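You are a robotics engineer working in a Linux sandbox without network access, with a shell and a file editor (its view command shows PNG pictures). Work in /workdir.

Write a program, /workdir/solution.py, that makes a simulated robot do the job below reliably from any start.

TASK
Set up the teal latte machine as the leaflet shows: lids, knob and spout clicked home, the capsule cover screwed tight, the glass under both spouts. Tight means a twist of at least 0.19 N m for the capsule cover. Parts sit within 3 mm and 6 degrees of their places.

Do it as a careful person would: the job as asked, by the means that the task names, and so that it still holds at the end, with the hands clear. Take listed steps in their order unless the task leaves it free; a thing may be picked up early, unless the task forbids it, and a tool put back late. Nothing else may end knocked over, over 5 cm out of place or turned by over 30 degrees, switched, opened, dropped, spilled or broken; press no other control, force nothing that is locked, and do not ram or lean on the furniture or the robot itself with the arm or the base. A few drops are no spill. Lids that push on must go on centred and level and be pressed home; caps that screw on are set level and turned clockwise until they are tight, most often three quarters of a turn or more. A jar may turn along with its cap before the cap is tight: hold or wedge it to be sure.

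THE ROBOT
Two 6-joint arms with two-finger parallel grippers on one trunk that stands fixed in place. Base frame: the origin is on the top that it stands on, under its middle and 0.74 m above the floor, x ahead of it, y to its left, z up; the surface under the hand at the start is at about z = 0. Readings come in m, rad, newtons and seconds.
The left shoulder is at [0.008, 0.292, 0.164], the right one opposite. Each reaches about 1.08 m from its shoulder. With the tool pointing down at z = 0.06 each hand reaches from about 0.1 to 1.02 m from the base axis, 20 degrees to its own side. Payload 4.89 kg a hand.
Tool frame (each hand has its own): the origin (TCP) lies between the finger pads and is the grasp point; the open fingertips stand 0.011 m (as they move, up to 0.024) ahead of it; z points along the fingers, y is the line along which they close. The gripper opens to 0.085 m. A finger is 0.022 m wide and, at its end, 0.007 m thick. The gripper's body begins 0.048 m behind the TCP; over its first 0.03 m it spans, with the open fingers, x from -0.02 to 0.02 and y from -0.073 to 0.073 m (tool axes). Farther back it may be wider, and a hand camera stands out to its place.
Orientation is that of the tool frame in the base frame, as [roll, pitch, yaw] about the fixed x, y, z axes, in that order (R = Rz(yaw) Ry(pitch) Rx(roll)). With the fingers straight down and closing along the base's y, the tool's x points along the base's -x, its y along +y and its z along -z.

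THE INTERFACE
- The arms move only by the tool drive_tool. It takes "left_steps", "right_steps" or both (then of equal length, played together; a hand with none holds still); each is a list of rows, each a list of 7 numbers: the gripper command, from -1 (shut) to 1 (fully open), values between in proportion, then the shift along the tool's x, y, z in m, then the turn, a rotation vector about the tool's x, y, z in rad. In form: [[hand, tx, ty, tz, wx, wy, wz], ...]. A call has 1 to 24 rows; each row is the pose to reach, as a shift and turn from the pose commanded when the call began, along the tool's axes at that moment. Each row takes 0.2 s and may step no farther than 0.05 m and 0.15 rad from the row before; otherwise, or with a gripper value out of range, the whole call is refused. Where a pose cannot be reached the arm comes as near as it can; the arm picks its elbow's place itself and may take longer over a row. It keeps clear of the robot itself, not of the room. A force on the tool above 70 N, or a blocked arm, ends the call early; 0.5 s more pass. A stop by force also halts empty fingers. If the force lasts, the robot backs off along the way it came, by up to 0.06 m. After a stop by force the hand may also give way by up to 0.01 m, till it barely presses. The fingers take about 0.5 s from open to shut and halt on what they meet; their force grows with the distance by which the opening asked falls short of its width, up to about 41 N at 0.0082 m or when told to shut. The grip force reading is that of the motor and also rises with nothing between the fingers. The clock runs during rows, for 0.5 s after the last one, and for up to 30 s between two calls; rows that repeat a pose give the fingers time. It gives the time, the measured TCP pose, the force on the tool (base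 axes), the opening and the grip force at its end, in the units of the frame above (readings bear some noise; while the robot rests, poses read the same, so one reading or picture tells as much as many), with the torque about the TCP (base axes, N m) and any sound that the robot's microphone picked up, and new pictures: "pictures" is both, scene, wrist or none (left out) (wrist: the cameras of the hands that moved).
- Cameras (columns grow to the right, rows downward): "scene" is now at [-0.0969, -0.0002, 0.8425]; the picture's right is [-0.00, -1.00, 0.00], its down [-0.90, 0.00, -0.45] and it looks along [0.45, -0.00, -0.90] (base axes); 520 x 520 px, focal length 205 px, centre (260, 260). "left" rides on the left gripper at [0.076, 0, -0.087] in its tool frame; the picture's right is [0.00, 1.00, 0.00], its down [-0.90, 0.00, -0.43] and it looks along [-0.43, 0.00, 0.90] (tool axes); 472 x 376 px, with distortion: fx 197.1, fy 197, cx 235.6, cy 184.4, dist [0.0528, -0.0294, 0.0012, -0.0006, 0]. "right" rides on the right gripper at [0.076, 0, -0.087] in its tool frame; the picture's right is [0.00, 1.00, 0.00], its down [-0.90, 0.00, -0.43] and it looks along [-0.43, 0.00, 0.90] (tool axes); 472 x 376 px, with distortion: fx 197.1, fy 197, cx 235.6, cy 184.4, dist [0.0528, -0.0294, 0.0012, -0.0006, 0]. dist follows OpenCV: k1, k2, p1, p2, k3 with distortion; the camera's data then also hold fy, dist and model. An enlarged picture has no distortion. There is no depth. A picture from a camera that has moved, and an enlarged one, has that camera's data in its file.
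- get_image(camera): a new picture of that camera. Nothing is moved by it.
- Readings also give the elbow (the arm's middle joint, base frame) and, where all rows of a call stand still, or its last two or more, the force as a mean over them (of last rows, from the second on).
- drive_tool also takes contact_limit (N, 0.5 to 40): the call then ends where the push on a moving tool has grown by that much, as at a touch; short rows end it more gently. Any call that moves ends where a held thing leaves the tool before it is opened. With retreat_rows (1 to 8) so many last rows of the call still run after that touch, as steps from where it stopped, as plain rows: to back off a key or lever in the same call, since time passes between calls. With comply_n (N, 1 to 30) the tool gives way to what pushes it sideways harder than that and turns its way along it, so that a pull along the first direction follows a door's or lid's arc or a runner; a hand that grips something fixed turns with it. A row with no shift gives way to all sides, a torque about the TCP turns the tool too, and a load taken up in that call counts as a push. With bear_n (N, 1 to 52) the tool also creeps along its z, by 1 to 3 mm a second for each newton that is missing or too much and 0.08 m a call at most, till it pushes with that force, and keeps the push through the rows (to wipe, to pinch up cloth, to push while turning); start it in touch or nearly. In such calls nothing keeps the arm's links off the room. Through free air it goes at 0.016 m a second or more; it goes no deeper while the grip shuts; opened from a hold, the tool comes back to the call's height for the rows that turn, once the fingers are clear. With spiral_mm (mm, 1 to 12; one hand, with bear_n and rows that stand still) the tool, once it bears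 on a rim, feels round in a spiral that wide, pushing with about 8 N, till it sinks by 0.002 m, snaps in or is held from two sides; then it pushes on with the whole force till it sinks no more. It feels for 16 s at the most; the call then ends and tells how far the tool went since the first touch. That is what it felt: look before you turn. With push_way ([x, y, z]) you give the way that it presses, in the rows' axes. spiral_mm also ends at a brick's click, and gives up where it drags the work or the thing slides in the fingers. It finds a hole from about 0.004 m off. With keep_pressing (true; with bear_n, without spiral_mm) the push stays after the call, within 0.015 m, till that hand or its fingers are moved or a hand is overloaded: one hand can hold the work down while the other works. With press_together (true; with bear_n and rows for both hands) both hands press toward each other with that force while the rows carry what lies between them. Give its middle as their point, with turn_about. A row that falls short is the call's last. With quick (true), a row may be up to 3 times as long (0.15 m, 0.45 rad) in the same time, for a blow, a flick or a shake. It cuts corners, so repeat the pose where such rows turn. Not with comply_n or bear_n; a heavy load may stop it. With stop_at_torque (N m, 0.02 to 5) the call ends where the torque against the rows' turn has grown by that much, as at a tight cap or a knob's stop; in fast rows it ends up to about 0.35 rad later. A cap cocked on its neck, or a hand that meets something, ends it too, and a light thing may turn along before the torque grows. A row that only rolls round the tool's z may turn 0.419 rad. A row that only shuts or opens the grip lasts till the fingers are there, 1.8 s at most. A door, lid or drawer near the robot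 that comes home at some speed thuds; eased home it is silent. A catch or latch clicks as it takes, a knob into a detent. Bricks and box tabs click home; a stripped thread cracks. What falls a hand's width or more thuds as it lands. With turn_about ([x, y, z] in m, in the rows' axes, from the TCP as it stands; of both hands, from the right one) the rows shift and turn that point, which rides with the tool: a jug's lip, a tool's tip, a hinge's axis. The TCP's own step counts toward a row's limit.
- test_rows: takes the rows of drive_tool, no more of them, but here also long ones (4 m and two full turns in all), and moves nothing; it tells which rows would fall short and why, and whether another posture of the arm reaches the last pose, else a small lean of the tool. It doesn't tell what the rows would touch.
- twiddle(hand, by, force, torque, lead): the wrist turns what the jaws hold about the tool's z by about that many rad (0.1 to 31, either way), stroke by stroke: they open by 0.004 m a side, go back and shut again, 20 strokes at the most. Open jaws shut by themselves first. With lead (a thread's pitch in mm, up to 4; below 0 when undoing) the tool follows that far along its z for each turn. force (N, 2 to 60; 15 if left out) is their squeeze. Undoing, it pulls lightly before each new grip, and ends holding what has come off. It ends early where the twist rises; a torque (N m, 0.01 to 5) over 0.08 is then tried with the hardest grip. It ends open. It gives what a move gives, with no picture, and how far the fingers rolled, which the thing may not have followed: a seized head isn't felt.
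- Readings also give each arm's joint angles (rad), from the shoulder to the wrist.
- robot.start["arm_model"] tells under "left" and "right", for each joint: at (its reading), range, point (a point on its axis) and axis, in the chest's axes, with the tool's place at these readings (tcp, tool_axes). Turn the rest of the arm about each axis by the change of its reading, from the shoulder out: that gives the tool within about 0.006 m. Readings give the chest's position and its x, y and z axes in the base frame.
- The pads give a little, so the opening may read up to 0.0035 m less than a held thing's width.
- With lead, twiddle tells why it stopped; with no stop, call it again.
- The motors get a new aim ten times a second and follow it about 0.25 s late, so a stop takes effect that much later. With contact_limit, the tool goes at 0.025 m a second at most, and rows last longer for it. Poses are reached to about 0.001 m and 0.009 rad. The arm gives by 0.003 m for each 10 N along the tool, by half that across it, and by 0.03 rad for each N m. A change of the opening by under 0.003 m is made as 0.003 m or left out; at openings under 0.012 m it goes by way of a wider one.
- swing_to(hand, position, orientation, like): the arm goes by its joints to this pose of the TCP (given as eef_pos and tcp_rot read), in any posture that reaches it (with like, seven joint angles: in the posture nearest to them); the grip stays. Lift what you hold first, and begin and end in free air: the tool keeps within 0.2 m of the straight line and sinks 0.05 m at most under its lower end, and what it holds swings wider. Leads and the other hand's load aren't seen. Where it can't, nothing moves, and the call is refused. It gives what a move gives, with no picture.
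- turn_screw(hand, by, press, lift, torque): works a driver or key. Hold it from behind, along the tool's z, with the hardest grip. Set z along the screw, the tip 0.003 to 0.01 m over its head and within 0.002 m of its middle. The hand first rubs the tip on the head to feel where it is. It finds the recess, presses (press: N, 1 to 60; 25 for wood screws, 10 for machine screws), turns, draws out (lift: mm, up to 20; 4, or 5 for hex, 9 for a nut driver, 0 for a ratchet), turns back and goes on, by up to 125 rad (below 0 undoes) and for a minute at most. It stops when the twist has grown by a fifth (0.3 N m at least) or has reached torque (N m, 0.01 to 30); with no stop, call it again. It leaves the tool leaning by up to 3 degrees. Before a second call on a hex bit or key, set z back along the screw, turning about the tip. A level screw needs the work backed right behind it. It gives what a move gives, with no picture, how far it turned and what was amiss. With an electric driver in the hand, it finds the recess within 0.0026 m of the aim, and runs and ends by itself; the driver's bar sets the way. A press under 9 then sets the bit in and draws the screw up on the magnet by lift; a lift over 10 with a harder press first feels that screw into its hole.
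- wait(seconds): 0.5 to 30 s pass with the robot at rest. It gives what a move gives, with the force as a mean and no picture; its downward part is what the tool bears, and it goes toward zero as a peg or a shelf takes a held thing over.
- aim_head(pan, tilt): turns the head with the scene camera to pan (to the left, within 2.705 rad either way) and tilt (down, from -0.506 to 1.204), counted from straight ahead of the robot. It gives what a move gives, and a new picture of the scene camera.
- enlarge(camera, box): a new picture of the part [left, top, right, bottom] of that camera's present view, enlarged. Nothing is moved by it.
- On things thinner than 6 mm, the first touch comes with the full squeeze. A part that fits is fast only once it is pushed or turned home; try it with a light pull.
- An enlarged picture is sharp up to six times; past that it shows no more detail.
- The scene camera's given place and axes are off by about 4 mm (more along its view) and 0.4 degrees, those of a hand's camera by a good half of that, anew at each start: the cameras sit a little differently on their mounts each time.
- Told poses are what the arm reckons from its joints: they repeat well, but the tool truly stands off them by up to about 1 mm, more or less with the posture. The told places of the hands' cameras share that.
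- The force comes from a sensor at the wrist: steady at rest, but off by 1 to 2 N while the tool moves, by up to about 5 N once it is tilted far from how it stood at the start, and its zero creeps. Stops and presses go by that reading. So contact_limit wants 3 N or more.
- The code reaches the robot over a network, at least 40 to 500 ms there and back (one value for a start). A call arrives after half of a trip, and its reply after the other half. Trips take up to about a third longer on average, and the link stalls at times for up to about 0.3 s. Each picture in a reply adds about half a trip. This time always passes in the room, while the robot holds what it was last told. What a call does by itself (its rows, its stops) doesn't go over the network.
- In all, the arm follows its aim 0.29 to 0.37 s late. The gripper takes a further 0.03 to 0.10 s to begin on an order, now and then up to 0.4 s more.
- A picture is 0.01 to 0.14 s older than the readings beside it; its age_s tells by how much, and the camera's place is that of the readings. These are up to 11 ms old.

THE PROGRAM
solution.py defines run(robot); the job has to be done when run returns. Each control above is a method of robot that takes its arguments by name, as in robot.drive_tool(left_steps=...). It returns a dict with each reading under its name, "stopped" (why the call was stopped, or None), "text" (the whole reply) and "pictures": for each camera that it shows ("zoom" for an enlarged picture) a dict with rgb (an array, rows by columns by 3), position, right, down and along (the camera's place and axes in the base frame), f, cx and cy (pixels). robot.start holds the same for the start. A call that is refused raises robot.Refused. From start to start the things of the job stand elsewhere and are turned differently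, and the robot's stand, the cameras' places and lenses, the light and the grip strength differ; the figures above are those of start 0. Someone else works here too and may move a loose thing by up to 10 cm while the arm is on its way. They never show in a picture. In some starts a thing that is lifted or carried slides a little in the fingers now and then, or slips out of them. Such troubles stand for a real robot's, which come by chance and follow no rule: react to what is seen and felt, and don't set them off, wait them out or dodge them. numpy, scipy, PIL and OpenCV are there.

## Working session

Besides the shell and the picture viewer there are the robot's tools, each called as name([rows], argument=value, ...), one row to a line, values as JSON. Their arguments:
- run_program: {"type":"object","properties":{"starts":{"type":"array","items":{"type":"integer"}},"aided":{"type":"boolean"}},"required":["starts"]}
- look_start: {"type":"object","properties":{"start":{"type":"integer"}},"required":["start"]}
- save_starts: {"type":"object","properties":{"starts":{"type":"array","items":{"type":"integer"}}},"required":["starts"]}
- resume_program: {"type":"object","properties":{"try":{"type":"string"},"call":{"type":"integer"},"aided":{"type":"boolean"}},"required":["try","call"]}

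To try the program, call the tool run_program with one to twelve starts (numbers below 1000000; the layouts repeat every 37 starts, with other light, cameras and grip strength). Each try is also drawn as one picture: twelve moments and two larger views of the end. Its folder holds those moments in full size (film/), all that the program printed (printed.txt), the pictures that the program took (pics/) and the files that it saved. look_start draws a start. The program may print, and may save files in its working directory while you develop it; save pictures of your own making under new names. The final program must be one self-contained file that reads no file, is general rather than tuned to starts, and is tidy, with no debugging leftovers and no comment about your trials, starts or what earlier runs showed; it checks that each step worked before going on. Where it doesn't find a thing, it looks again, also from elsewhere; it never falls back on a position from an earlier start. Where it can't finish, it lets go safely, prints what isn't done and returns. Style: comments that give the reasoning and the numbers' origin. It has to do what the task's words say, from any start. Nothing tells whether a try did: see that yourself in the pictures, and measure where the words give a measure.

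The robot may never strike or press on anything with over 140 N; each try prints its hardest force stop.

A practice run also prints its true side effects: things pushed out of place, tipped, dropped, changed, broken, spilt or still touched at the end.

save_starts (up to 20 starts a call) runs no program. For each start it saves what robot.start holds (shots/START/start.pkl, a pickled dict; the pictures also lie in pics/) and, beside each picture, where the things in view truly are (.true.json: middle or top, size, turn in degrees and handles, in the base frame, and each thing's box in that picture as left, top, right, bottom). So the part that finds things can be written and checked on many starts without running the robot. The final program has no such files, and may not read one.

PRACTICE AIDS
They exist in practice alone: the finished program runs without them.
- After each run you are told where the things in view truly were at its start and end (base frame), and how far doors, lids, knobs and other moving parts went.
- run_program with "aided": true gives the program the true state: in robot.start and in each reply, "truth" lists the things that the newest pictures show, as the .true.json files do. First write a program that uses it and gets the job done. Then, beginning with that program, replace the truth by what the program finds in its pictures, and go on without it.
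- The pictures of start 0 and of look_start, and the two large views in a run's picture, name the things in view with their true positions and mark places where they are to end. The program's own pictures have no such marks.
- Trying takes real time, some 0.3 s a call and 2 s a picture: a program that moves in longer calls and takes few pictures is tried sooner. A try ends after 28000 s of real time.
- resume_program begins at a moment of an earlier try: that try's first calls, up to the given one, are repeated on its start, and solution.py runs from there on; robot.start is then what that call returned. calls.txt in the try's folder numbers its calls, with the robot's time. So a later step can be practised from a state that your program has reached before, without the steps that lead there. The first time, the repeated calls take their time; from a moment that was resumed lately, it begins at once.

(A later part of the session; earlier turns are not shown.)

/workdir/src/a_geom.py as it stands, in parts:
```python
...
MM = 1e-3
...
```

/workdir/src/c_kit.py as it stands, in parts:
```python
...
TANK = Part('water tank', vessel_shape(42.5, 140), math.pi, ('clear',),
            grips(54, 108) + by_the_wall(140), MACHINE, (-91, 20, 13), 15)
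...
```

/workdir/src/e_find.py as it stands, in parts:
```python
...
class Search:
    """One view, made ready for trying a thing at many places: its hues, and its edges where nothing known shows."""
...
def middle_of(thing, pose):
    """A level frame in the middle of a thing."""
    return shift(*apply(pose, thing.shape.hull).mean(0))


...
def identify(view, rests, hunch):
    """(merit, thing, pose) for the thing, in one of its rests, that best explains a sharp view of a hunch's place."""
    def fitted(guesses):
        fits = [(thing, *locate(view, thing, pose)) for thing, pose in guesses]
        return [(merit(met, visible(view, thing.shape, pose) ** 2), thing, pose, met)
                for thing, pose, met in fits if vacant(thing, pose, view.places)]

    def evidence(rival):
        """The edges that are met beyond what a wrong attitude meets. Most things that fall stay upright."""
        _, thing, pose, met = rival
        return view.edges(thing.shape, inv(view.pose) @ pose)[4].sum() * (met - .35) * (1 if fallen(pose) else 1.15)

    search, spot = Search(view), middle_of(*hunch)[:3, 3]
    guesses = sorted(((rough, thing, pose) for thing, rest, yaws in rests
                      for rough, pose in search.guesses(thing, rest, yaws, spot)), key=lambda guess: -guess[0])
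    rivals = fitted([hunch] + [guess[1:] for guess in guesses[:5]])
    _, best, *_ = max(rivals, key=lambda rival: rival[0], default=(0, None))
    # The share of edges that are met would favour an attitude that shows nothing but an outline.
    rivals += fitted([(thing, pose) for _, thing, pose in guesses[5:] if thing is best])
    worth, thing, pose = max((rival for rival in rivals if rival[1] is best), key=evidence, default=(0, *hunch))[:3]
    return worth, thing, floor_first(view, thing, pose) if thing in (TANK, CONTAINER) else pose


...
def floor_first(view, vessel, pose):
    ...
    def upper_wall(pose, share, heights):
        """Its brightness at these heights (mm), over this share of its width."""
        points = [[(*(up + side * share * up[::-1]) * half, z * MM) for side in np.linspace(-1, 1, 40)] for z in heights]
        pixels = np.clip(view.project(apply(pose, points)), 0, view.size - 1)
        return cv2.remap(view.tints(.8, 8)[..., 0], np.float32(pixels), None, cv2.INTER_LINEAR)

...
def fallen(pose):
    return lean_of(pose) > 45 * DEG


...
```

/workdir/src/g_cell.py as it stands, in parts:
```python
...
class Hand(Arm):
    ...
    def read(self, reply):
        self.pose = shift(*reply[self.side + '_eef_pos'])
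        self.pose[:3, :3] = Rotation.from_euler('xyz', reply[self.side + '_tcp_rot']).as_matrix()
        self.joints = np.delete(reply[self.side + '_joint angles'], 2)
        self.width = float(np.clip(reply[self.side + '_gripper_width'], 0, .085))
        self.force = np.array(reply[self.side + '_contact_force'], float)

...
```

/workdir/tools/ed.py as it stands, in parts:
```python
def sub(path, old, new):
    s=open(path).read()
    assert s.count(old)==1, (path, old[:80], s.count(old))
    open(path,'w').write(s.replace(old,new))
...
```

```bash
cd /workdir && cat src/j_job.py
```

```text
# ---------------------------------------------------------------- the job

# Where a part lands on its seat's rim, it is tried at these offsets (m), in steps smaller than the tightest fit.
# The fingers centre it between them, so it is likelier to be off along the pads (x).
PECKS = sorted(((.9 * MM * (i + j % 2 / 2), .8 * MM * j) for i in range(-5, 5) for j in range(-3, 4)),
               key=lambda peck: math.hypot(peck[0] / 1.6, peck[1]))[:40]


class Job(Surveyor):

    # --- measuring

    def measure(self, hand, part, afresh=False):
        """Put a loose part's place right by a close look, or give it up if it isn't there."""
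        pose = self.places[part]
        view = self.look(hand, apply(pose, part.shape.hull))
        view.places = without(self.places, part)
        # The tube, where it stands just in front of the lens, hides a whole part.
        if visible(view, part.shape, pose) < .2:
            return
        if afresh:
            # From some sides it can't be told which way a lying part's mouth points.
            lying = [attitude for attitude in self.attitudes([part]) if fallen(attitude[1])]
            _, _, self.places[part] = identify(view, lying, (part, pose))
            if lean_of(inv(pose) @ self.places[part]) > 30 * DEG:
                raise Trouble(f'the {part.name} lies otherwise than it seemed')
        self.places[part], met = locate(view, part, pose)
        # The earlier look was good to 4 mm. A part that has been moved may still fit with some of its edges.
        if met < .45 or norm((middle_of(part, self.places[part]) - middle_of(part, pose))[:3, 3]) > 8 * MM:
            self.lose(part, pose)
            raise Trouble(f'the {part.name} does not show where it was')

    def measure_load(self, hand):
        """See how the load sits in the fingers, where it may have slid. If the picture doesn't tell, touch will."""
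        part, pose = hand.load[0], hand.load_pose
        view = self.look(hand, apply(pose, part.shape.hull), .02)
        pads = hand.pose @ shift(z=fingertip(hand.width) - 7 * MM)
        # The rim of the hole under the tube looks much like the tube's own foot.
        found, met = seek(view, part.shape, pose, BY_ITS_HEAD if part in IN_BLOCK else IN_HAND, pads,
                          doubt=.12 if part is TUBE else .04)
        if met > .4 and visible(view, part.shape, pose) > .5:
            hand.load = part, inv(hand.pose) @ found

    def close_in(self, view, parts, pose):
        """Put a pose on the machine right by fitting the machine and these parts on it, as one body."""
        seen = inv(view.pose) @ pose
        terms = [(view, thing.shape, lambda x, there=inv(pose) @ self.places[thing]: seen @ nudge(x) @ there)
                 for thing in (MACHINE, *parts)]
        # A recess has edges only 3 mm apart in the picture, so a plain fit may settle on the wrong one.
        plain = fit(terms, AS_A_WHOLE, (5, 3, 2, 1.2, .8, .8))
        rivals = [fit(terms, AS_A_WHOLE, (2, 1.2, .8, .8), start)
                  for start in hunt(view, MACHINE.shape, self.places[MACHINE], 2 * AS_A_WHOLE, pose)[:3]]
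        x, met = max([plain] + rivals, key=lambda result: result[1] + .02 * (result is plain))
        # If the machine has been found anew in this very step, it is this picture that is poor.
        if met < .4 and not self.failures[MACHINE, len(self.seated)]:
            self.failures[MACHINE, len(self.seated)] += 1
            self.lose(MACHINE, self.places[MACHINE])
            raise Trouble('the machine does not show where it was')
        return pose @ nudge(x)

    def measure_seat(self, hand, part):
        """The seat as this camera sees it from here.

        The load is measured from the same place, so the errors of camera and arm cancel out.
        """
        host = self.places[part.host]
        reach = max(part.radius + .015, .045)
        mouth = apply(host @ part.seat, [(x, y, part.depth) for x in (-reach, reach) for y in (-reach, reach)])
        view = self.look(hand, mouth, 0)
        # By itself a dark or a clear host can mislead.
        host = self.close_in(view, self.seated, host)
        closer, met = seek(view, part.host.shape, host, WITH_PLAY, host @ part.seat, doubt=.25)
        # The knob may hide all of the tube but a short arc, and that would fit any ring nearby.
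        shown = len(view.edges(part.host.shape, inv(view.pose) @ host)[0]) > 30
        return self.seat_of(part, closer if shown and met > SEEN else host)

    def measure_grid(self, view):
        """The grid's pose in the frame of its place on the machine, and the share of its edges met."""
        home = self.close_in(view, [part for part in self.seated if part not in (TRAY, GRID)], self.places[GRID])
        # The tray can only slide outwards. The grid's slots repeat every 9.5 mm.
        found, met = max((seek(view, GRID.shape, home @ shift(y=-out), JOLTED, home @ shift(0, -out, .01))
                          for out in (0, .0095, .019)), key=lambda result: result[1])
        return inv(home) @ found, met

    def measure_hole(self, hand, part, spot):
        """The hole in which a part is to wait: its own seat, if the spot lies that high, or else that in the block."""
        if spot[2, 3] > BLOCK.height:
            return self.measure_seat(hand, part)
        self.measure(hand, BLOCK)
        return self.places[BLOCK] @ IN_BLOCK[part]

    # --- taking

    def grasp(self, plan):
        part, hand, width, pose = plan.part, plan.hand, plan.grip.width, self.places[plan.part]
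        self.idle(self.other(hand), [plan.rest])
        self.travel(hand, self.hover(part, pose, plan.tool))
        self.jaws(hand, opened(width))
        self.measure(hand, part, afresh=fallen(pose) and lies_flat(part, pose))
        goal = self.places[part] @ plan.tool
        self.go(hand, self.hover(part, self.places[part], plan.tool))
        reply = self.line(hand, goal, contact_limit=5)
        # The lowest grips leave only a millimetre under the fingers, so a touch at the very end is the bench.
        if norm(hand.pose[:3, 3] - goal[:3, 3]) > 3 * MM:
            # Where the robot won't come so near to itself, the same grip would only fail again.
            self.failures[hand, plan.grip] += 2 * ('out of reach' in reply['text'])
            self.lose(part, self.places[part])
            raise Trouble(f'the fingers did not get down to the {part.name}')
        # Someone may have moved it meanwhile, so the last look comes just before the fingers shut.
        self.measure(hand, part)
        pose = self.places[part]
        self.settle(hand, pose @ plan.tool, within=.4 * MM)
        # The capsule is thin and gets half the squeeze.
        self.jaws(hand, width - (4 * MM if part is CAPSULE else 10 * MM))
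        if not hand.opening + MM < hand.width < width + 2 * MM:
            self.jaws(hand, opened(width))
            self.lose(part, pose)
            raise Trouble(f'the fingers did not meet the {part.name}')
        hand.load = part, inv(hand.pose) @ self.places.pop(part)

    def take(self, plan):
        self.grasp(plan)
        self.go(plan.hand, self.hover(plan.part, plan.hand.load_pose, plan.tool), .012)
        self.measure_load(plan.hand)

    # --- placing

    def set_down(self, hand, spot):
        """Lower the load onto this spot of the bench till it touches, or into the hole there, and let go."""
        part = hand.load[0]
        self.travel(hand, hand.carrying_to(self.way_in(part, spot)[0]), .05)
        self.measure_load(hand)
        if on_bench(part, spot):
            self.go(hand, hand.carrying_to(raised(spot, 8 * MM)), 8 * MM, contact_limit=5)
            self.line(hand, hand.carrying_to(raised(spot, -.02)), 2 * MM, contact_limit=4)
        else:
            spot = standing(*self.measure_hole(hand, part, spot)[:2, 3], yaw_of(spot), spot[2, 3])
            self.insert(hand, part, spot)
        pose = kept_level(part, spot, hand.load_pose)
        try:
            self.let_go(hand)
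        finally:
            self.places[part] = pose
            # What is laid on its side may roll or tip, and has to be found anew.
            if fallen(pose) or part in self.dropped:
                self.dropped.add(part)
                self.lose(part, pose)

    def put(self, plan):
        part, hand = plan.part, plan.hand
        self.idle(self.other(hand), [plan.rest])
        # The machine may have been moved meanwhile, by up to 0.1 m.
        self.travel(hand, hand.carrying_to(self.way_in(part, self.seat_of(part) @ plan.spin)[0]), .11)
        self.measure_load(hand)
        goal = self.measure_seat(hand, part) @ plan.spin
        if part is GLASS:
            # It has only millimetres to spare over the grid's edge, and may have slid down in the fingers.
            self.go(hand, hand.carrying_to(self.way_in(part, goal)[0]), contact_limit=5)
        self.insert(hand, part, goal)
        try:
            if part is COVER:
                self.screw(hand)
            elif part.catch and plan.grip in part.grips:
                # The pads hold some 25 N along them before they slide.
                self.press(hand, 18)
        finally:
            # Whatever goes wrong now, a pull at the part would take its host along.
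            self.let_go(hand)
        self.places[part] = goal
        self.finish(hand, part, shift(*self.places[MACHINE][:3, 1] * TRAY_OUT * (part is TRAY)) @ goal)

    def finish(self, hand, part, home):
        """Bring a part that has entered its seat to this pose, and check it."""
        if part is TRAY:
            self.slide_tray(hand)
        elif part.catch and part is not COVER and not self.fast:
            # The spout may swing as the fingers let go, and once it has clicked it can't be turned any more.
            if part is SPOUT:
                self.check(hand, part, home, pressed=False)
            self.press_with_fingertips(hand, part)
        self.places[part] = home
        found = self.check(hand, part, home)
        # What looks the same turned by half counts as unturned, since further seats go by its axes.
        seat = self.places[part.host] @ part.seat
        self.places[part] = seat @ turn(z=yaw_of(inv(seat) @ found) * (part is COVER))
        self.seated.append(part)
        self.shaken |= bool(part.catch)

    def put_right(self):
        """A click can jolt the tray and the grid, which lie loose. Push the tray back, or else refit the grid."""
        free = [hand for hand in self.handiest(self.places[GRID]) if not hand.load]
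        for pushed in (False, True):
            if not (view := self.close_look(GRID, self.places[GRID], .03, closer=True)):
                return
            off, met = self.measure_grid(view)
            # The grid has 1 mm of play in the tray, so at 2 mm the tray may be at its limit.
            near = np.abs(off[:2, 3]).max() < (2.5 if pushed else 2) * MM
            if met > SEEN and near and off[2, 3] < 1.5 * MM and lean_of(off) < 2.5 * DEG:
                self.shaken = False
                return
            if pushed:
                break
            # A grid that rides on the tray's rim may lie some 4 mm farther in than the tray.
            out = np.clip(4 * MM - off[1, 3], 4 * MM, TRAY_OUT) if met > SEEN else TRAY_OUT
            if hands := [hand for hand in free if self.tray_push(hand, self.places, out)]:
                self.retire(self.other(hands[0]))
                self.slide_tray(hands[0], out)
            elif any(self.tray_push(hand, without(self.places, *self.loose(self.places)), out) for hand in self.hands):
                # What stands in the way, or fills the hand that is needed, will be gone in its turn.
                return
            else:
                break
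        if len(free) == 2 and self.failures[GRID, TRAY] < 4:
            self.failures[GRID, TRAY] += 1
            self.seated.remove(GRID)
            self.places[GRID] = self.places[GRID] @ off
            if met < SEEN:
                self.dropped.add(GRID)
                self.lose(GRID, self.places[GRID])
            raise Trouble('the drip grid has come out of the tray')

    def insert(self, hand, part, goal):
        """Lower the load till it lies in its seat, or on its catch. Where it meets the rim, try beside."""
        def entered():
            """The glass just stands on the grid. Other parts must be about halfway from rim to catch."""
            slack = np.clip(.4 * (part.depth - part.catch), 2 * MM, 5 * MM) if part.depth else 5 * MM
            return hand.load_pose[2, 3] - goal[2, 3] < part.catch + slack

        # A push far from the pads would tip the part in the fingers; a thin stem may rub as it goes in.
        limit = 7 if part in (TUBE, KNOB, SPOUT) and np.hypot(*inv(hand.load[1])[:2, 3]) < .035 else 4
        for peck in PECKS[:1] * 2 + PECKS[1:] * bool(part.depth):
            _, entry, there = self.way_in(part, shift(*apply(turn(z=hand.pads_yaw), (*peck, 0))) @ goal)
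            self.go(hand, hand.carrying_to(entry), 8 * MM, contact_limit=5)
            self.settle(hand, hand.carrying_to(entry), hand.load[1][:3, 3])
            self.line(hand, hand.carrying_to(raised(there, -3 * MM)), 1.5 * MM, contact_limit=limit)
            if not entered():
                self.measure_load(hand)
            if entered():
                return
            self.go(hand, raised(hand.pose, entry[2, 3] - hand.load_pose[2, 3]), 5 * MM)
        raise Trouble(f'the {part.name} does not go into its seat')

    def press(self, hand, force):
        """Push down till there is a click or this force. The arm gives, so that 3 mm add 7 N."""
        start, free, asked = hand.pose, hand.force[2], 0
        while not self.fast and hand.force[2] - free < force and asked < (force / 2 + 3) * MM:
            asked += 3 * MM
            if self.drive(hand, [raised(hand.pose, -k * MM) for k in (1, 2, 3, 3, 3)])['stopped']:
                return
        if asked:
            # Rows count from the pose that was asked for: this only takes the strain off the arm.
            self.line(hand, raised(hand.pose, asked - (start[2, 3] - hand.pose[2, 3])), 4 * MM)

    def press_with_fingertips(self, hand, part):
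        """Push a part home from above, with more than the 45 N that the stiffest catch takes."""
        way = self.fingertip_press(hand, part)
        if way is None:
            raise Trouble(f'no room to press the {part.name} home')
        self.jaws(hand, 0)
        self.travel(hand, way[0])
        for _ in range(2):
            self.go(hand, raised(way[1], 6 * MM), contact_limit=5)
            self.line(hand, raised(way[1], -4 * MM), 1.5 * MM, contact_limit=4)
            self.press(hand, 50)
            self.go(hand, way[0])
            if self.fast:
                return

    def screw(self, hand):
        """Turn the cover till it is tight: 0.3 N m, half as much again as is asked for."""
        rolled = 0
        for _ in range(4):
            text = self.call('twiddle', hand=hand.side, by=6.3, force=25, torque=.3, lead=2)['text']
            rolled += float(re.search(r'rolled: ([-\d.]+)', text)[1])
            if 'torque asked' in text:
                break
        self.fast = 'torque asked' in text and rolled > 1.5 * math.pi
        if not self.fast:
            # Tight after less than three quarters of a turn, it sits cocked; never tight, it has missed the thread.
            self.call('twiddle', hand=hand.side, by=-min(rolled, 9) - 2, force=25, lead=-2)
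            raise Trouble('the capsule cover has not run down its thread')

    def let_go(self, hand):
        if hand.load:
            self.places[hand.load[0]], hand.load = hand.load_pose, None
        self.jaws(hand, opened(hand.width + MM))
        self.go(hand, backed(hand.pose), .012)

    def slide_tray(self, hand, out=TRAY_OUT):
        way = self.tray_push(hand, self.places, out)
        if way is None:
            raise Trouble('no room to push the drip tray in')
        above, before, home = way
        self.jaws(hand, 0)
        self.travel(hand, above)
        self.go(hand, before, contact_limit=5)
        self.line(hand, between(before, home, 1 + 4 * MM / (out + PLAY)), 2.5 * MM, contact_limit=5)
        self.go(hand, before)
        self.go(hand, above)

    def check(self, hand, part, goal, pressed=True):
        """See that a part has stayed in its seat, if need be by a second look from elsewhere. Gives its pose."""
        # Shut fingers hide much of it.
        if hand.opening < .01 and self.space(hand).gaps(hand.joints, .085)[0] > 3 * MM:
            self.jaws(hand, .085)
        # The cover's handle may have come to point anywhere.
        spins = part.turns[:12] if part is COVER else [np.eye(4)]
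        goal = goal if pressed else raised(goal, part.catch)
        view = self.look(hand, apply(goal, part.shape.hull))
        for again in (False, True):
            view = again and self.go_and_see(hand, part, goal, .012, distance=.25) or view
            pose = max((goal @ spin for spin in spins), key=lambda pose: refit(view, part.shape, pose, LET_GO[0])[1])
            found, met = seek(view, part.shape, pose, LET_GO, middle_of(part, pose), doubt=.08)
            off = inv(goal) @ found
            # Without a click, only its height can tell that a part is past its catch. The cover has to be tight.
            past = not (part.catch and pressed) or part is not COVER and off[2, 3] < part.catch / 2
            askew = lean_of(off) if len(part.turns) > 2 else norm(rotvec(off))
            placed = met > .4 and norm(off[:2, 3]) < 2.4 * MM and abs(off[2, 3]) < 3 * MM and askew < 4.5 * DEG
            if placed and (past or self.fast):
                return found
        if self.fast:
            print(f'The {part.name} is fast, but the pictures do not show it squarely in its place.')
            return found
        self.places[part] = found
        if met < SEEN:
            self.lose(part, goal)
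        raise Trouble(f'the {part.name} does not sit in its place')

    # --- the whole job

    def back_off(self):
        """Bring a hand that is among things out into free air: up, back along itself, or out of the bay."""
        for hand in self.hands:
            space = self.space(hand)
            here = space.gaps(hand.joints, hand.width, hand.load)[0]
            if here < .015 or hand.pose[2, 3] < .12:
                lines = [chain([hand.pose, shift(*length * way) @ hand.pose], 5)[1:]
                         for way in (UP, -hand.pose[:3, 2], np.array([-1, 0, .03])) for length in (.07, .03)]
                gaps = np.array([space.gaps(hand.solve(line), hand.width, hand.load) for line in lines])
                merits = np.where(gaps.min(1) > min(here, 0) - 2 * MM, gaps.sum(1), -np.inf)
                if np.isfinite(merits.max()):
                    self.line(hand, lines[merits.argmax()][-1], .01, contact_limit=10)

    def choose(self, part):
        """The plan that puts a part in, or that makes way for it; if need be, with both arms out of the way."""
        for _ in range(2):
            if plan := self.plan(part) or self.detour(part):
                return plan
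            self.retire(*self.hands)
        return None

    def home_of(self, part):
        """Where a part that has entered its seat, and is not held, has to end; or None."""
        for spin in part.turns if part in self.places else ():
            seat = self.places[part.host] @ part.seat
            x, y, z = apply(inv(seat), self.places[part][:3, 3])
            if (abs(x) < 4 * MM and -4 * MM - TRAY_OUT * (part is TRAY) < y < 4 * MM and z < part.catch + 3 * MM
                    and norm(rotvec(inv(seat @ spin) @ self.places[part])) < 10 * DEG):
                return seat @ spin
        return None

    def hand_on(self, plan, tries):
        """Bring a load to where it was to go, by what is known now; or else set it down, to be taken afresh."""
        onward = self.plan(plan.part, plan.spot, plan) if tries < (4 if plan.part in IN_BLOCK else 2) else None
        if onward and onward.spot is None:
            self.put(onward)
        elif onward:
            self.idle(self.other(plan.hand), [onward.rest])
            self.set_down(plan.hand, onward.spot @ onward.spin)
        elif (spot := self.parking(plan.hand)) is not None:
            self.set_down(plan.hand, spot)
        else:
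            self.retire(*self.hands)
            raise Trouble(f'no room to set the {plan.part.name} down')

    def install(self, part):
        """Take a part to its seat and bring it home, setting aside what is in the way.

        If the grid turns out to have left its place, that comes first, and this part is left for later.
        """
        plan, tries, troubles, troubled, self.fast = None, 0, 0, False, False
        for _ in range(30):
            try:
                if troubled:
                    self.back_off()
                troubled = False
                self.survey(part)
                if self.shaken and GRID in self.seated:
                    self.put_right()
                if plan and plan.hand.load:
                    self.hand_on(plan, tries)
                # What will not go home at the second time is taken out and put in afresh.
                elif plan and (home := self.home_of(part)) is not None and (self.fast or tries < 2):
                    self.finish(plan.hand, part, home)
                else:
                    plan, tries = self.choose(part), 0
                    if not plan:
                        break
                    self.take(plan)
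            except Trouble as trouble:
                print(f'Trouble: {trouble}.')
                troubled, tries, troubles = True, tries + 1, troubles + 1
                if plan:
                    self.failures.update([(plan.hand, plan.grip), (plan.hand, plan.part)])
                if troubles > 12 or max(self.failures[MACHINE], self.failures[part]) > 2:
                    break
            if self.unfitted()[:1] != [part]:
                return
        raise Trouble(f'the {part.name} could not be fitted')

    def wind_up(self):
        """Set down what is still held, and bring the hands clear."""
        self.wary |= bool(self.missing())
        for hand in sorted(self.hands, key=lambda hand: not hand.load):
            try:
                self.back_off()
                if hand.load and (spot := self.parking(hand)) is not None:
                    self.set_down(hand, spot)
                self.retire(hand)
            except Trouble as trouble:
                print(f'Trouble: {trouble}.')


def run(robot):
    job = Job(robot)
    try:
        while job.unfitted():
            job.install(job.unfitted()[0])
    except Exception as trouble:
        # Whatever the reason, the hands must not be left holding something, or among the things.
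        print(f'Giving up: {trouble}.')
    job.wind_up()
    left = ', '.join(part.name for part in job.unfitted())
    print(f'Not fitted: {left}.' if left else 'The latte machine is set up.')
    if job.shaken:
        print('The drip tray and the grid may have slid out of place.')
```

```bash
cd /workdir && python3 - <<'E'
exec(open('tools/ed.py').read())
sub('src/e_find.py','''        points = [[(*(up + side * share * up[::-1]) * half, z * MM) for side in np.linspace(-1, 1, 40)] for z in heights]
''','''        across = [(up + side * up[::-1]) * half for side in np.linspace(-share, share, 40)]
        points = [[(x, y, z * MM) for x, y in across] for z in heights]
''')
sub('src/e_find.py','''    search, spot = Search(view), middle_of(*hunch)[:3, 3]
    guesses = sorted(((rough, thing, pose) for thing, rest, yaws in rests
                      for rough, pose in search.guesses(thing, rest, yaws, spot)), key=lambda guess: -guess[0])
''','''    search, spot, guesses = Search(view), middle_of(*hunch)[:3, 3], []
    for thing, rest, yaws in rests:
        # From afar, either end of a tank that lies looks like one that stands.
        reach = .075 if thing is TANK and fallen(rest) else .02
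        guesses += [(rough, thing, pose) for rough, pose in search.guesses(thing, rest, yaws, spot, reach)]
    guesses.sort(key=lambda guess: -guess[0])
''')
E
awk 'length>120 {print FILENAME": "FNR}' src/*.py; sed -n 1,110p src/c_kit.py; sed -n 255,300p src/c_kit.py
```

```text
# ------------------------------------------------------------- the gripper
# Sizes in mm and tool axes, measured in pictures that one hand took of the other.

# Room between each finger and a part, on the way to it and from it.
PLAY = 6 * MM


def opened(width):
    return min(.085, width + 2 * PLAY)


def fingertip(width):
    """How far the fingertips stand ahead of the TCP: they swing on links of 57 mm."""
    return .0245 - .0572 + math.sqrt(.0572 ** 2 - (width / 2 - .005) ** 2)


def finger_joints(width):
    """Half the opening, the fingertip's z, and the (y, z) of the joints of a finger's links."""
    half, tip = width / 2 / MM, fingertip(width) / MM
    knuckle = np.array([57, -64]) + np.array([7, -25]) * width / .085
    return half, tip, np.array([(13, -80), (half + 8, tip - 43), (half + 26, tip - 51), knuckle, (35, -90)])


@functools.lru_cache
def hand_shape(width):
    """What the hand hides from the cameras."""
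    half, tip, joints = finger_joints(width)
    shape = Shape().body(18, 34, 12, [(-100, 0), (-50, 4)], edges=None).drum(38, [(-200, 0), (-100, 0)], edges=None)
    for side in (-1, 1):
        shape.box(10.5, 3.3, tip - 38, tip - 1, (0, side * (half + 4)), edges=None)
        shape.box(8, 3, tip - 40, tip - 6, (0, side * (half + 10)), edges=None)
        for (a, b), depth in zip(zip(joints, joints[1:]), (18, 13, 13, 13)):
            y, z = b - a
            frame = shift(0, side * a[0] * MM, a[1] * MM) @ turn(x=math.atan2(-side * y, z))
            shape.box(depth, 6, -3, math.hypot(y, z) + 3, frame=frame, edges=None)
    return shape


@functools.lru_cache
def hand_balls(width):
    """Balls (x, y, z, radius in m) that fill the hand: those of the fingers, and the rest."""
    half, tip, joints = finger_joints(width)
    fingers = [(x, half + 3.5, tip - z, 3.5) for x in (-7.5, 0, 7.5) for z in (3.5, 11, 21, 33)]
    fingers += [(x, half + 8, tip - z, 5) for x in (-3, 3) for z in (11, 21, 33)]
    body = [(x, *(a + (b - a) * share), 8) for (a, b), depth in zip(zip(joints, joints[1:]), (12, 7, 7, 7))
            for x in (-depth, depth) for share in (.5, 1)]
    body += [(0, 9, -64, 17), (0, 25, -84, 19)]
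    fingers, body = (np.vstack([side, np.multiply(side, (1, -1, 1, 1))]) for side in (fingers, body))
    body = np.vstack([body, [(0, 0, -z, 40) for z in (115, 140, 170, 200)],
                      [(-42, 0, -95, 18), (-42, 0, -112, 18), (82, 0, -99, 21), (54, 0, -108, 12)]])
    return fingers * MM, body * MM


@dataclass(eq=False)
class Grip:
    """The tool's pose in a part's frame, the part's width there, the tilt in degrees, and how little it is liked."""
    tool: np.ndarray
    width: float
    tilt: float
    cost: float

    @property
    def seen_from_above(self):
        """Whether the hand's camera looks down on the upright part by over 17 degrees."""
        return self.tool[2, :3] @ unit(np.array([-.076, 0, .087 + fingertip(self.width)])) < -.3


def tool_at(point, yaw, tilt, width):
    """The tool with its fingertips' middle at this point.

    With yaw and tilt 0 the fingers point down and close along y, with the camera towards -x;
    a tilt leans the hand towards its camera's side.
    """
    return shift(*point) @ turn(z=yaw) @ turn(y=math.pi - tilt) @ shift(z=-fingertip(width))


def grips(width, low, yaws=(0,), tilts=(0, 15, -15, 30, -30, 45, -45), ahead=(0,), best_tilt=0, cost=0):
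    """Ways to hold a part where it is this wide, with no fingertip lower than 'low' (mm).

    Yaws and tilts are in degrees; 'ahead' moves the fingertips along the pads' width.
    """
    out = []
    for yaw, tilt, step in itertools.product(yaws, tilts, ahead):
        # The lower corner of a tilted pad, which is 22 mm wide, sets the height.
        point = apply(turn(z=yaw * DEG), [step * MM, 0, (low + 11 * abs(math.sin(tilt * DEG))) * MM])
        out.append(Grip(tool_at(point, yaw * DEG, tilt * DEG, width * MM), width * MM, abs(tilt),
                        cost + abs(tilt - best_tilt) / 15))
    return out


def by_the_wall(height):
    """Ways to pinch a vessel's long wall, where there is no room for the fingers round it."""
    return [Grip(shift(y=25.75 * MM) @ grip.tool, grip.width, grip.tilt, grip.cost)
            for grip in grips(2.5, height - 20, (0, 180), (0, 20, -20), cost=8)]


def slanted(width, height, yaws=(0,), tilts=(45, 60, 90, 120, 135, 180), up=0):
    """Ways to hold a fallen part, with the fingertips at this height of its axis (mm), tilted to either side.

    Going from one slant to the opposite one, the hand turns the part by a quarter. 'up' moves the pads
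    along their width, away from the bench. Pads that stand square reach 4 mm past the axis.
    """
    return [Grip(tool_at((0, 0, height * MM), yaw * DEG, tilt * DEG, width * MM)
                 @ shift(up * MM * np.sign(tilt), 0, 4 * MM * (tilt % 90 == 0)),
                 width * MM, abs(tilt), abs(abs(tilt) % 90 - 45) / 30)
            for yaw in yaws for tilt in {*tilts, *np.negative(tilts)} - {-180}]


             Shape().drum(4.3, [(0, 0), (12, 0)], edges='outline')
             .drum(7.9, [(12, 0), (28.2, 0), (30, 1.8)], edges='outline').ring(6.1, 30)
             .rod(4, (0, 0, 20.5), (-46, 0, 17), edges='outline').rod(4, (-46, 0, 17), (-53, 0, 4), edges='outline'),
             2 * math.pi, ('grey',), grips(16, 14.5, (0, 180)), FROTHING_LID, (-26, -13, 18), 12, catch=2)
GLASS = Part('glass',
             Shape(clear=True).drum(27.75, [(0, 5.4), (76.3, 0)], edges='outline')
             .ring(27.75, 76.3, tone=1).ring(24.7, 76.3, tone=-1).ring(19.8, 6.5, tone=1),
             0, ('clear',), grips(52.5, 42, (0,), (-70, -60, -52, -45, -38, 45, 55, 0), best_tilt=-60),
             GRID, (0, -1, 14), 0)
# The leaflet's order.
PARTS = [TRAY, GRID, TANK, TANK_LID, CAPSULE, COVER, CONTAINER, FROTHING_LID, TUBE, KNOB, SPOUT, GLASS]

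# The attitudes follow from the shapes. The grid and the tank lid don't stay on their edges: let go
# at 75 degrees, they tip over onto their feet.
FLAT_SIDES = [(90, 0, 0), (0, 90, 0), (180, 0, 0)]
TRAY.may_fall(FLAT_SIDES, slanted(56, 12, (90,)) + slanted(74, 12))
GRID.may_fall([(75, 0, 0), (180, 0, 0)], slanted(56, 4.5, (90,), (135,)) + slanted(56, 3, (90,), (120,))
              + slanted(56, 9, (90,), (180,)) + slanted(74, 9, tilts=(180,)))
# On a long wall the tank is as wide as the open jaws, which just slide over its rounded edges.
TANK.may_fall(FLAT_SIDES, slanted(54, 115, tilts=(45, 90)) + slanted(54, 25, tilts=(90, 135, 180))
              + slanted(85, 115, (90,), (45, 90)) + slanted(85, 70, (90,), (90,)) + slanted(85, 25, (90,), (90, 135)))
TANK_LID.may_fall([(75, 0, 0), (0, 75, 0), (147, 0, 0)], slanted(55, 9, tilts=(120, 135, 180))
                  + slanted(78.6, -3, (90,), (130,)) + slanted(78.6, 1, (90,), (180,)))
CAPSULE.may_fall([(0, 105.7, 0), (0, 180, 0)],
                 slanted(26.5, 15, tilts=(45, 60, 75)) + slanted(36.6, 9, tilts=(135, 150, 180)))
COVER.may_fall([(0, 90, spin) for spin in (0, 45, 90, 135)] + [(0, 150, 90), (0, 180, 0)],
               slanted(55, 18) + endwise(46, (0, 23), 3))
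CONTAINER.may_fall(FLAT_SIDES, slanted(54, 70, tilts=(45, 90)) + slanted(75, 70, (90,), (45, 90))
                   + slanted(54, 25, tilts=(135, 180)))
FROTHING_LID.may_fall(FLAT_SIDES + [(-90, 0, 0), (0, -90, 0)], slanted(55, 18, (0, 180)) + slanted(76, 18, (90, 270)))
TUBE.may_fall([(0, 88.1, 0)], slanted(16, 118.4, tilts=(60,), up=-2) + slanted(16, 117, tilts=(90,))
              + [grip for height in (30, 60, 90) for grip in slanted(8.6, height, tilts=(90,))])
KNOB.may_fall([(0, 90, 0), (0, 180, 0)], slanted(28, 11) + endwise(22, (0, 11), 3))
# From its head the spout is brought onto its side, by way of a stand with the arm up from which it rolls over.
SPOUT.may_fall([(90, 0, 4.3), (-90, 0, -4.3), (0, 98, 0), (0, 192, 0)],
               by_the_nozzle() + slanted(15.8, 21, tilts=(45, 140, 180)) + endwise(30, (0, 15), 5, (0, 25, -25))
               + endwise(8, (-27, 18.5), 4.5, (0, 25, -25)))
GLASS.may_fall([(0, 86, 0), (0, 180, 0)], slanted(52.5, 50, tilts=(45, 90)) + slanted(48, 24, tilts=(135, 180))
               + endwise(76, (0, 38), 3))

# The tube and the spout are stuck in a wooden block, at these places; the spout sags in its hole.
BLOCK = Thing('drying block', Shape().box(40, 20, 0, 36, (22.5, 0)).box(22.5, 20, 0, 26, (-40, 0)), colours=('brown',))
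IN_BLOCK = {TUBE: shift(.0465, 0, .006), SPOUT: shift(-.0023, 0, .024) @ turn(y=-3 * DEG)}
TUBE.rests = SPOUT.rests = []

# The leaflet (A3) leans back by 28 degrees. Where it stands at first tells where its riser, the bench's
```

```bash
cd /workdir && cat src/h_plan.py; ls runs | tail -12
```

```text
# --------------------------------------------------------------- planning

# rest: the idle arm's joints. tool: the pose, in the part's frame, of the grip as it is turned for taking.
# spot: where on the bench the part goes (None: into its seat), spin: how it is turned there.
Plan = namedtuple('Plan', 'cost part hand rest grip tool spot spin')

# The tray is let into its bay this far out, so that the fingers stay in front of the machine.
TRAY_OUT = 26 * MM
# An idle arm holds its hand high: (pan in degrees towards the middle, lift, elbow).
RESTS = np.array([(pan * DEG, lift, elbow, lift + elbow, math.pi / 2, 0) for pan, lift, elbow in
                  ((0, -.25, 1.7), (0, -.7, 1.95), (-25, -.25, 1.7), (-25, -.7, 1.95), (20, -.15, 1.55),
                   (25, -.7, 1.95), (0, -.15, 1.35), (0, -1.05, 2.05), (25, -1.05, 2.05), (50, -1.05, 2.05),
                   (20, .15, .9), (45, -.1, 1.), (45, .25, .75), (45, -.4, 1.1), (60, -.05, .75), (60, .3, .5),
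                   (75, 0, .6))])


def chain(corners, count):
    """Poses along the straight lines between these."""
    return [corners[0]] + [between(a, b, k / count) for a, b in zip(corners, corners[1:]) for k in range(1, count + 1)]


def backed(tool):
    """The tool drawn back so far that its fingers are clear of what they held."""
    return tool @ shift(z=-.05)


class Planner(Cell):
    """Works out which hand takes a part, how, and what has to make way first."""

    def __init__(self, robot):
        super().__init__(robot)
        self.failures = Counter()

    def loose(self, places):
        return {part: places[part] for part in PARTS if part in places and part not in self.seated + list(IN_BLOCK)}

    def seat_of(self, part, host=None):
        """Where the hand lets go of a part, by its host's place or by this pose of the host."""
        seat = (self.places[part.host] if host is None else host) @ part.seat
        return seat @ shift(y=-TRAY_OUT) if part is TRAY else seat

    def hover(self, part, pose, tool):
        """The tool above its grip on a part, with the fingertips 35 mm higher than the part."""
        tool = pose @ tool
        tip = apply(tool, (0, 0, fingertip(.085)))
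        # Next to an arm's foot the hand comes in from the side, under the collar.
        outward = min(((tip - hand.foot) * (1, 1, 0) for hand in self.hands), key=norm)
        way = UP + unit(outward) * np.clip((.15 - norm(outward)) / .015, 0, 3)
        # The way runs along the pads, which stand aslant on a part that leans.
        way -= way @ tool[:3, 1] * tool[:3, 1]
        return shift(*way * (part.shape.heights(pose)[1] + .035 - tip[2]) / max(way[2], .5)) @ tool

    def way_in(self, part, goal):
        """A part's poses on its way to a goal: where it is looked at, just before it enters, and there."""
        def off(front, height):
            return shift(*self.places.get(MACHINE, goal)[:3, :3] @ (0, -front, height)) @ goal

        if on_bench(part, goal):
            return [raised(goal, .04), raised(goal, 4 * MM), goal]
        if part is GLASS:
            # It slides in from the front, sinking as it goes: the milk spout passes only 5 mm over its rim.
            return [off(.08, 4.5 * MM), off(0, 2 * MM), goal]
        # The hand is too tall to lift the grid straight over the tray, under the machine's head.
        return [off(.02 * (part is GRID), part.depth + .035), off(0, part.depth + 3 * MM), goal]

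    def tray_push(self, hand, places, out=TRAY_OUT):
        """The shut fingers' poses above the tray that stands this far out, before it, and where it is home; or None."""
        machine, fingers = self.places[MACHINE], hand_balls(0)[0]
        ways = []
        for lean, spin in itertools.product((12, 17, 22), (0, 45, -45, 90, -90)):
            tool = tool_at((3 * MM, 0, .018), 90 * DEG, lean * DEG, 0) @ turn(z=spin * DEG)
            middles = apply(tool, fingers[:, :3])
            foremost = (middles[:, 1] + fingers[:, 3])[middles[:, 2] < .032].max()
            ways.append([machine @ shift(0, -.082 - foremost - front, height) @ tool
                         for front, height in ((out + PLAY, .05), (out + PLAY, 0), (0, 0))])
        pushed = [TRAY, GRID] if GRID in self.seated else [TRAY]
        space = Space(hand, without(places, *pushed), self.other(hand), None)
        gaps = space.line_gaps([chain(way, 3) for way in ways], 0)
        return ways[gaps.argmax()] if gaps.max() > 3 * MM else None

    def fingertip_press(self, hand, part):
        """The shut fingers' poses above a part's top and on it; or None."""
        top, ways = apply(self.places[part], (0, 0, part.height)), []
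        for tilt, yaw in itertools.product((0, 12, -12, 25, -25), range(0, 360, 30)):
            # A tilted hand presses with the lower corner of its pads, 11 mm off their middle.
            tool = tool_at(top, yaw * DEG, tilt * DEG, 0) @ shift(x=-11 * MM * np.sign(tilt))
            ways.append([raised(tool, .03), tool])
        gaps = Space(hand, without(self.places, part), self.other(hand), self.other(hand).joints).line_gaps(ways, 0)
        costs = np.arange(len(ways)) // 12 + .2 * np.abs(hand.solve([way[0] for way in ways]) - hand.joints).sum(1)
        costs = np.where(gaps > 3 * MM, costs + .01 / np.maximum(gaps, 1e-4), np.inf)
        return ways[costs.argmin()] if np.isfinite(costs.min()) else None

    def rests(self, hand):
        """The postures in which this arm may idle, its present one first."""
        rests = RESTS[self.space(hand, beside=False).gaps(RESTS, .085, hand.load) > .012]
        return sorted(rests, key=lambda rest: np.abs(rest - hand.joints).max() > .05) or [hand.joints]

    def options(self, part, pose, grips, places, line):
        """For each hand and each grip that has room along line(tool): the cost, the part's turn, and the line.

        'pose' is where the part is when it is taken or let go.
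        """
        spaces = {hand: Space(hand, without(places, part), self.other(hand), None) for hand in self.hands}
        # The fingers come from above, and they close level on a part that has fallen flat.
        out, slope = {}, .1 if fallen(pose) and lies_flat(part, pose) else .6
        for grip in grips:
            rises = [(pose @ spin @ grip.tool)[2] for spin in part.turns]
            spins = [spin for spin, rise in zip(part.turns, rises) if rise[2] < -.3 and abs(rise[1]) < slope]
            lines = [line(spin @ grip.tool) for spin in spins]
            for hand in self.hands if lines else ():
                gaps = spaces[hand].line_gaps(lines, opened(grip.width))
                pan, _, elbow, _, _, roll = hand.solve([poses[-1] for poses in lines]).T
                strain = (.15 * np.abs(roll) + 3 * np.maximum(np.abs(elbow - 1.7) - .7, 0)
                          + 1.5 * np.maximum(pan - .8, 0))
                costs = np.where(gaps > 2.5 * MM, .02 / np.maximum(gaps, 1e-4) + strain, np.inf)
                best = costs.argmin()
                if np.isfinite(costs[best]):
                    out[hand, grip] = costs[best], spins[best], lines[best]
        return out

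    def takes(self, part, places):
        pose = places[part]
        return self.options(part, pose, part.fallen_grips if fallen(pose) else part.grips, places,
                            lambda tool: chain([self.hover(part, pose, tool), pose @ tool], 3))

    def puts(self, part, goal, places, takes):
        """The options for bringing a part to a goal, among these pairs of a hand and a grip."""
        way = chain(self.way_in(part, goal), 3)
        hulls = np.array([apply(pose, part.shape.hull) for pose in way])
        if clearance(hulls, self.loose(without(places, part))).min() < 4 * MM:
            return {}
        if not on_bench(part, goal):
            # The cover is turned about the tool's axis, and a push across that axis bends the wrist.
            steepest = 0 if part is COVER else 15 if part.catch and part not in IN_BLOCK else 90
            hands = [hand for hand in self.hands if part is not TRAY or self.tray_push(hand, places)]
            # Seen edge-on, a part and its seat don't show how far away they are. The glass has room to spare,
            # and what can't stand has to go in by the grip that it has.
            any_view = part is GLASS or part in IN_BLOCK
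            # Jaws that can't open any wider might draw the part out of its seat again.
            takes = [(hand, grip) for hand, grip in takes if hand in hands and grip.tilt <= steepest
                     and (any_view or grip.seen_from_above) and grip.width < .08]
        out = self.options(part, goal, dict.fromkeys(grip for _, grip in takes), places,
                           lambda tool: [pose @ tool for pose in way] + [backed(goal @ tool)])
        return {pair: out[pair] for pair in takes if pair in out}

    def plan(self, part, spot=None, taken=None):
        """The best way to bring a part to this spot, or else to its seat; or None.

        It is taken from its place, unless it has been taken by an earlier plan.
        """
        goal = self.seat_of(part) if spot is None else spot
        takes = ({(taken.hand, taken.grip): (0, taken.tool @ inv(taken.grip.tool), [taken.hand.pose])} if taken
                 else self.takes(part, self.places))
        plans, beside = [], {}
        for (hand, grip), put in self.puts(part, goal, self.places, takes).items():
            if hand not in beside:
                other = self.other(hand)
                beside[hand] = [(rest, Space(hand, {}, other, rest)) for rest in self.rests(other)]
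            take = takes[hand, grip]
            cost = take[0] + put[0] + grip.cost + self.failures[hand, grip] ** 2 + self.failures[hand, part]
            joints, load = hand.solve(take[2] + put[2]), (part, inv(grip.tool))
            clear = ((order, rest) for order, (rest, space) in enumerate(beside[hand])
                     if space.gaps(joints, .085).min() > 5 * MM and space.shoulder_gap(joints[:-1], load) > 5 * MM)
            plans += [Plan(cost + .3 * order, part, hand, rest, grip, take[1] @ grip.tool, spot, put[1] @ inv(take[1]))
                      for order, rest in itertools.islice(clear, 2)]
        feasible = []
        for plan in sorted(plans, key=lambda plan: plan.cost)[:8]:
            hand = plan.hand
            above, entry = hand.solve([takes[hand, plan.grip][2][0],
                                       self.way_in(part, goal @ plan.spin)[0] @ plan.tool])
            there, back = (Space(hand, places, self.other(hand), plan.rest)
                           for places in (self.places, without(self.places, part)))
            way = back.route(above, entry, plan.grip.width, (part, inv(plan.tool)))
            if way is not None and (taken or there.route(hand.joints, above, .085) is not None):
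                # A load that slips from high up may land anyhow, so 0.1 m of height count like 15 degrees of tilt.
                heights = carried(hand.links(way)[0], inv(plan.tool)[None, :3, 3])[..., 2]
                feasible.append(plan._replace(cost=plan.cost + 10 * heights.max()))
            if len(feasible) > 3:
                break
        return min(feasible, key=lambda plan: plan.cost, default=None)

    def spots(self, part, here, rest):
        """Poses in which a part may wait on the bench in this rest, the roomiest and those nearest to 'here' first."""
        if part in IN_BLOCK and not fallen(rest):
            # It can't stand, but in a hole. In its own, with its arm swung past the knob, the spout has most room.
            for yaw in (140, 133, 147) if part is SPOUT and part.host in self.seated else ():
                yield raised(self.seat_of(part), part.catch) @ turn(z=yaw * DEG)
            for yaw in range(0, 360, 45) if BLOCK in self.places else ():
                yield self.places[BLOCK] @ shift(*IN_BLOCK[part][:3, 3]) @ turn(z=yaw * DEG)
            return
        radius = np.hypot(*apply(rest, part.shape.hull)[:, :2].T).max()
        points = np.array([(x, y, .01) for x in np.arange(.1, .53, .02) for y in np.arange(-.44, .47, .02)])
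        room = clearance(points, without(self.places, part, BENCH)) - radius
        for hand in self.hands:
            # The shoulder sweeps 0.22 m round the arm's foot.
            room = np.minimum(room, np.hypot(*(points - hand.foot)[:, :2].T) - .2 - radius / 2)
        # The lane in front of the bay stays free for the tray, the grid and the glass.
        machine = self.places.get(MACHINE, np.eye(4))
        u, v = apply(inv(machine), points)[:, :2].T
        room = np.minimum(room, np.maximum(np.abs(u) - .06, -v - .17) - radius)
        away = np.hypot(*(points - here[:3, 3])[:, :2].T)
        merit = np.minimum(room, .07) - .04 * away
        yaws = (0, 90, 45, -45, 180, -90, 135, -135)[:8 if fallen(rest) else 4 if len(part.turns) < 3 else 1]
        for _ in range(8):
            best = points[merit.argmax()]
            if room[merit.argmax()] < .015:
                return
            for yaw in yaws:
                yield standing(*best[:2], yaw_of(machine) + yaw * DEG) @ rest
            merit[np.hypot(*(points - best)[:, :2].T) < .07] = -1

    def aside(self, part, helps, rest=np.eye(4)):
        """A plan that sets a loose part down on a free spot where it helps; or None."""
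        takes = self.takes(part, self.places)
        # The spot decides which grips can serve, so those that have failed before are tried last.
        for failed in sorted({self.failures[pair] for pair in takes}):
            pairs = [pair for pair in takes if self.failures[pair] == failed]
            for spot in self.spots(part, self.places[part], rest):
                if self.puts(part, spot, self.places, pairs) and helps({**self.places, part: spot}):
                    if plan := self.plan(part, spot):
                        return plan
        return None

    def parking(self, hand):
        """A pose on the bench at which this hand can set down what it holds; or None."""
        part, held = hand.load[0], (hand, Grip(inv(hand.load[1]), hand.width, 0, 0))
        # If it fits none of its rests, it is let down as it hangs from upright fingers.
        hanging = turn(y=math.pi) @ hand.load[1]
        hanging = raised(hanging, max(-part.shape.heights(hanging)[0], fingertip(hand.width)))
        for rest in [np.eye(4), *(rest for rest, _ in part.falls), hanging]:
            for spot in self.spots(part, hand.load_pose, rest):
                for _, spin, _ in self.puts(part, spot, self.places, [held]).values():
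                    if self.route(hand, hand.solve(hand.carrying_to(self.way_in(part, spot @ spin)[0]))[0]) is not None:
                        return spot @ spin
        return None

    def reaches(self, part, goal, places):
        """Whether one grip serves both to take a part and to bring it to a goal."""
        return bool(self.puts(part, goal, places, self.takes(part, places)))

    def supposing(self, places):
        supposed = copy.copy(self)
        supposed.places = places
        return supposed

    def righting(self, part, twice=True):
        """A plan that turns a fallen part towards its feet, or else lays it where that can be done; or None."""
        def onward(places):
            return self.supposing(places).plan(part) or self.supposing(places).righting(part, False)

        lean = lean_of(self.places[part])
        for rest in sorted([np.eye(4)] + [rest for rest, _ in part.falls], key=lean_of):
            if lean_of(rest) < lean - .1:
                plan = self.aside(part, bool, rest)
            else:
                plan = twice and lean_of(rest) < max(lean, 90 * DEG) + .1 and self.aside(part, onward, rest)
            if plan:
                return plan
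        return None

    def detour(self, part):
        """A plan for a move to a free spot that brings this part nearer to its seat; or None.

        The part itself may wait there, turned for a better grip, or what stands in its way.
        """
        goal = self.seat_of(part)

        def direct(places):
            return self.reaches(part, goal, places)

        def by_a_spot(places):
            return bool(self.takes(part, places)
                        and self.puts(part, goal, places, list(itertools.product(self.hands, part.grips))))

        movable = not fallen(self.places[part]) and part not in IN_BLOCK and by_a_spot(self.places)
        if fallen(self.places[part]):
            plan = self.righting(part)
        else:
            plan = movable and self.aside(part, lambda places: self.supposing(places).plan(part))
        if plan:
            return plan
        # What is in the way shows when the loose parts are put back, the farthest first, on a bare bench.
        loose = self.loose(without(self.places, part))
        places, blocking = without(self.places, *loose), []
        works = direct if direct(places) else by_a_spot
        ends = np.array([self.places[part][:2, 3], goal[:2, 3]])
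        nearest = sorted(loose, key=lambda other: np.hypot(*(ends - loose[other][:2, 3]).T).min())
        for other in nearest[::-1] if works(places) else ():
            if works({**places, other: loose[other]}):
                places[other] = loose[other]
            else:
                blocking.insert(0, other)
        # If those are hemmed in themselves, their neighbours go first.
        for other in blocking + [other for other in nearest[:4] if blocking and other not in blocking]:
            if plan := self.aside(other, lambda after: works({**places, other: after[other]})):
                return plan
        # Else it is at least brought to where there are more ways to take it.
        ways = len(self.takes(part, self.places))
        return self.aside(part, lambda after: len(self.takes(part, after)) > ways + 1) if movable else None
052_start1208
052_start1211
052_start1214
052_start1217
053_start1184
053_start1208
054_start3
054_start6
054_start9
055_start3
055_start6
055_start9
```

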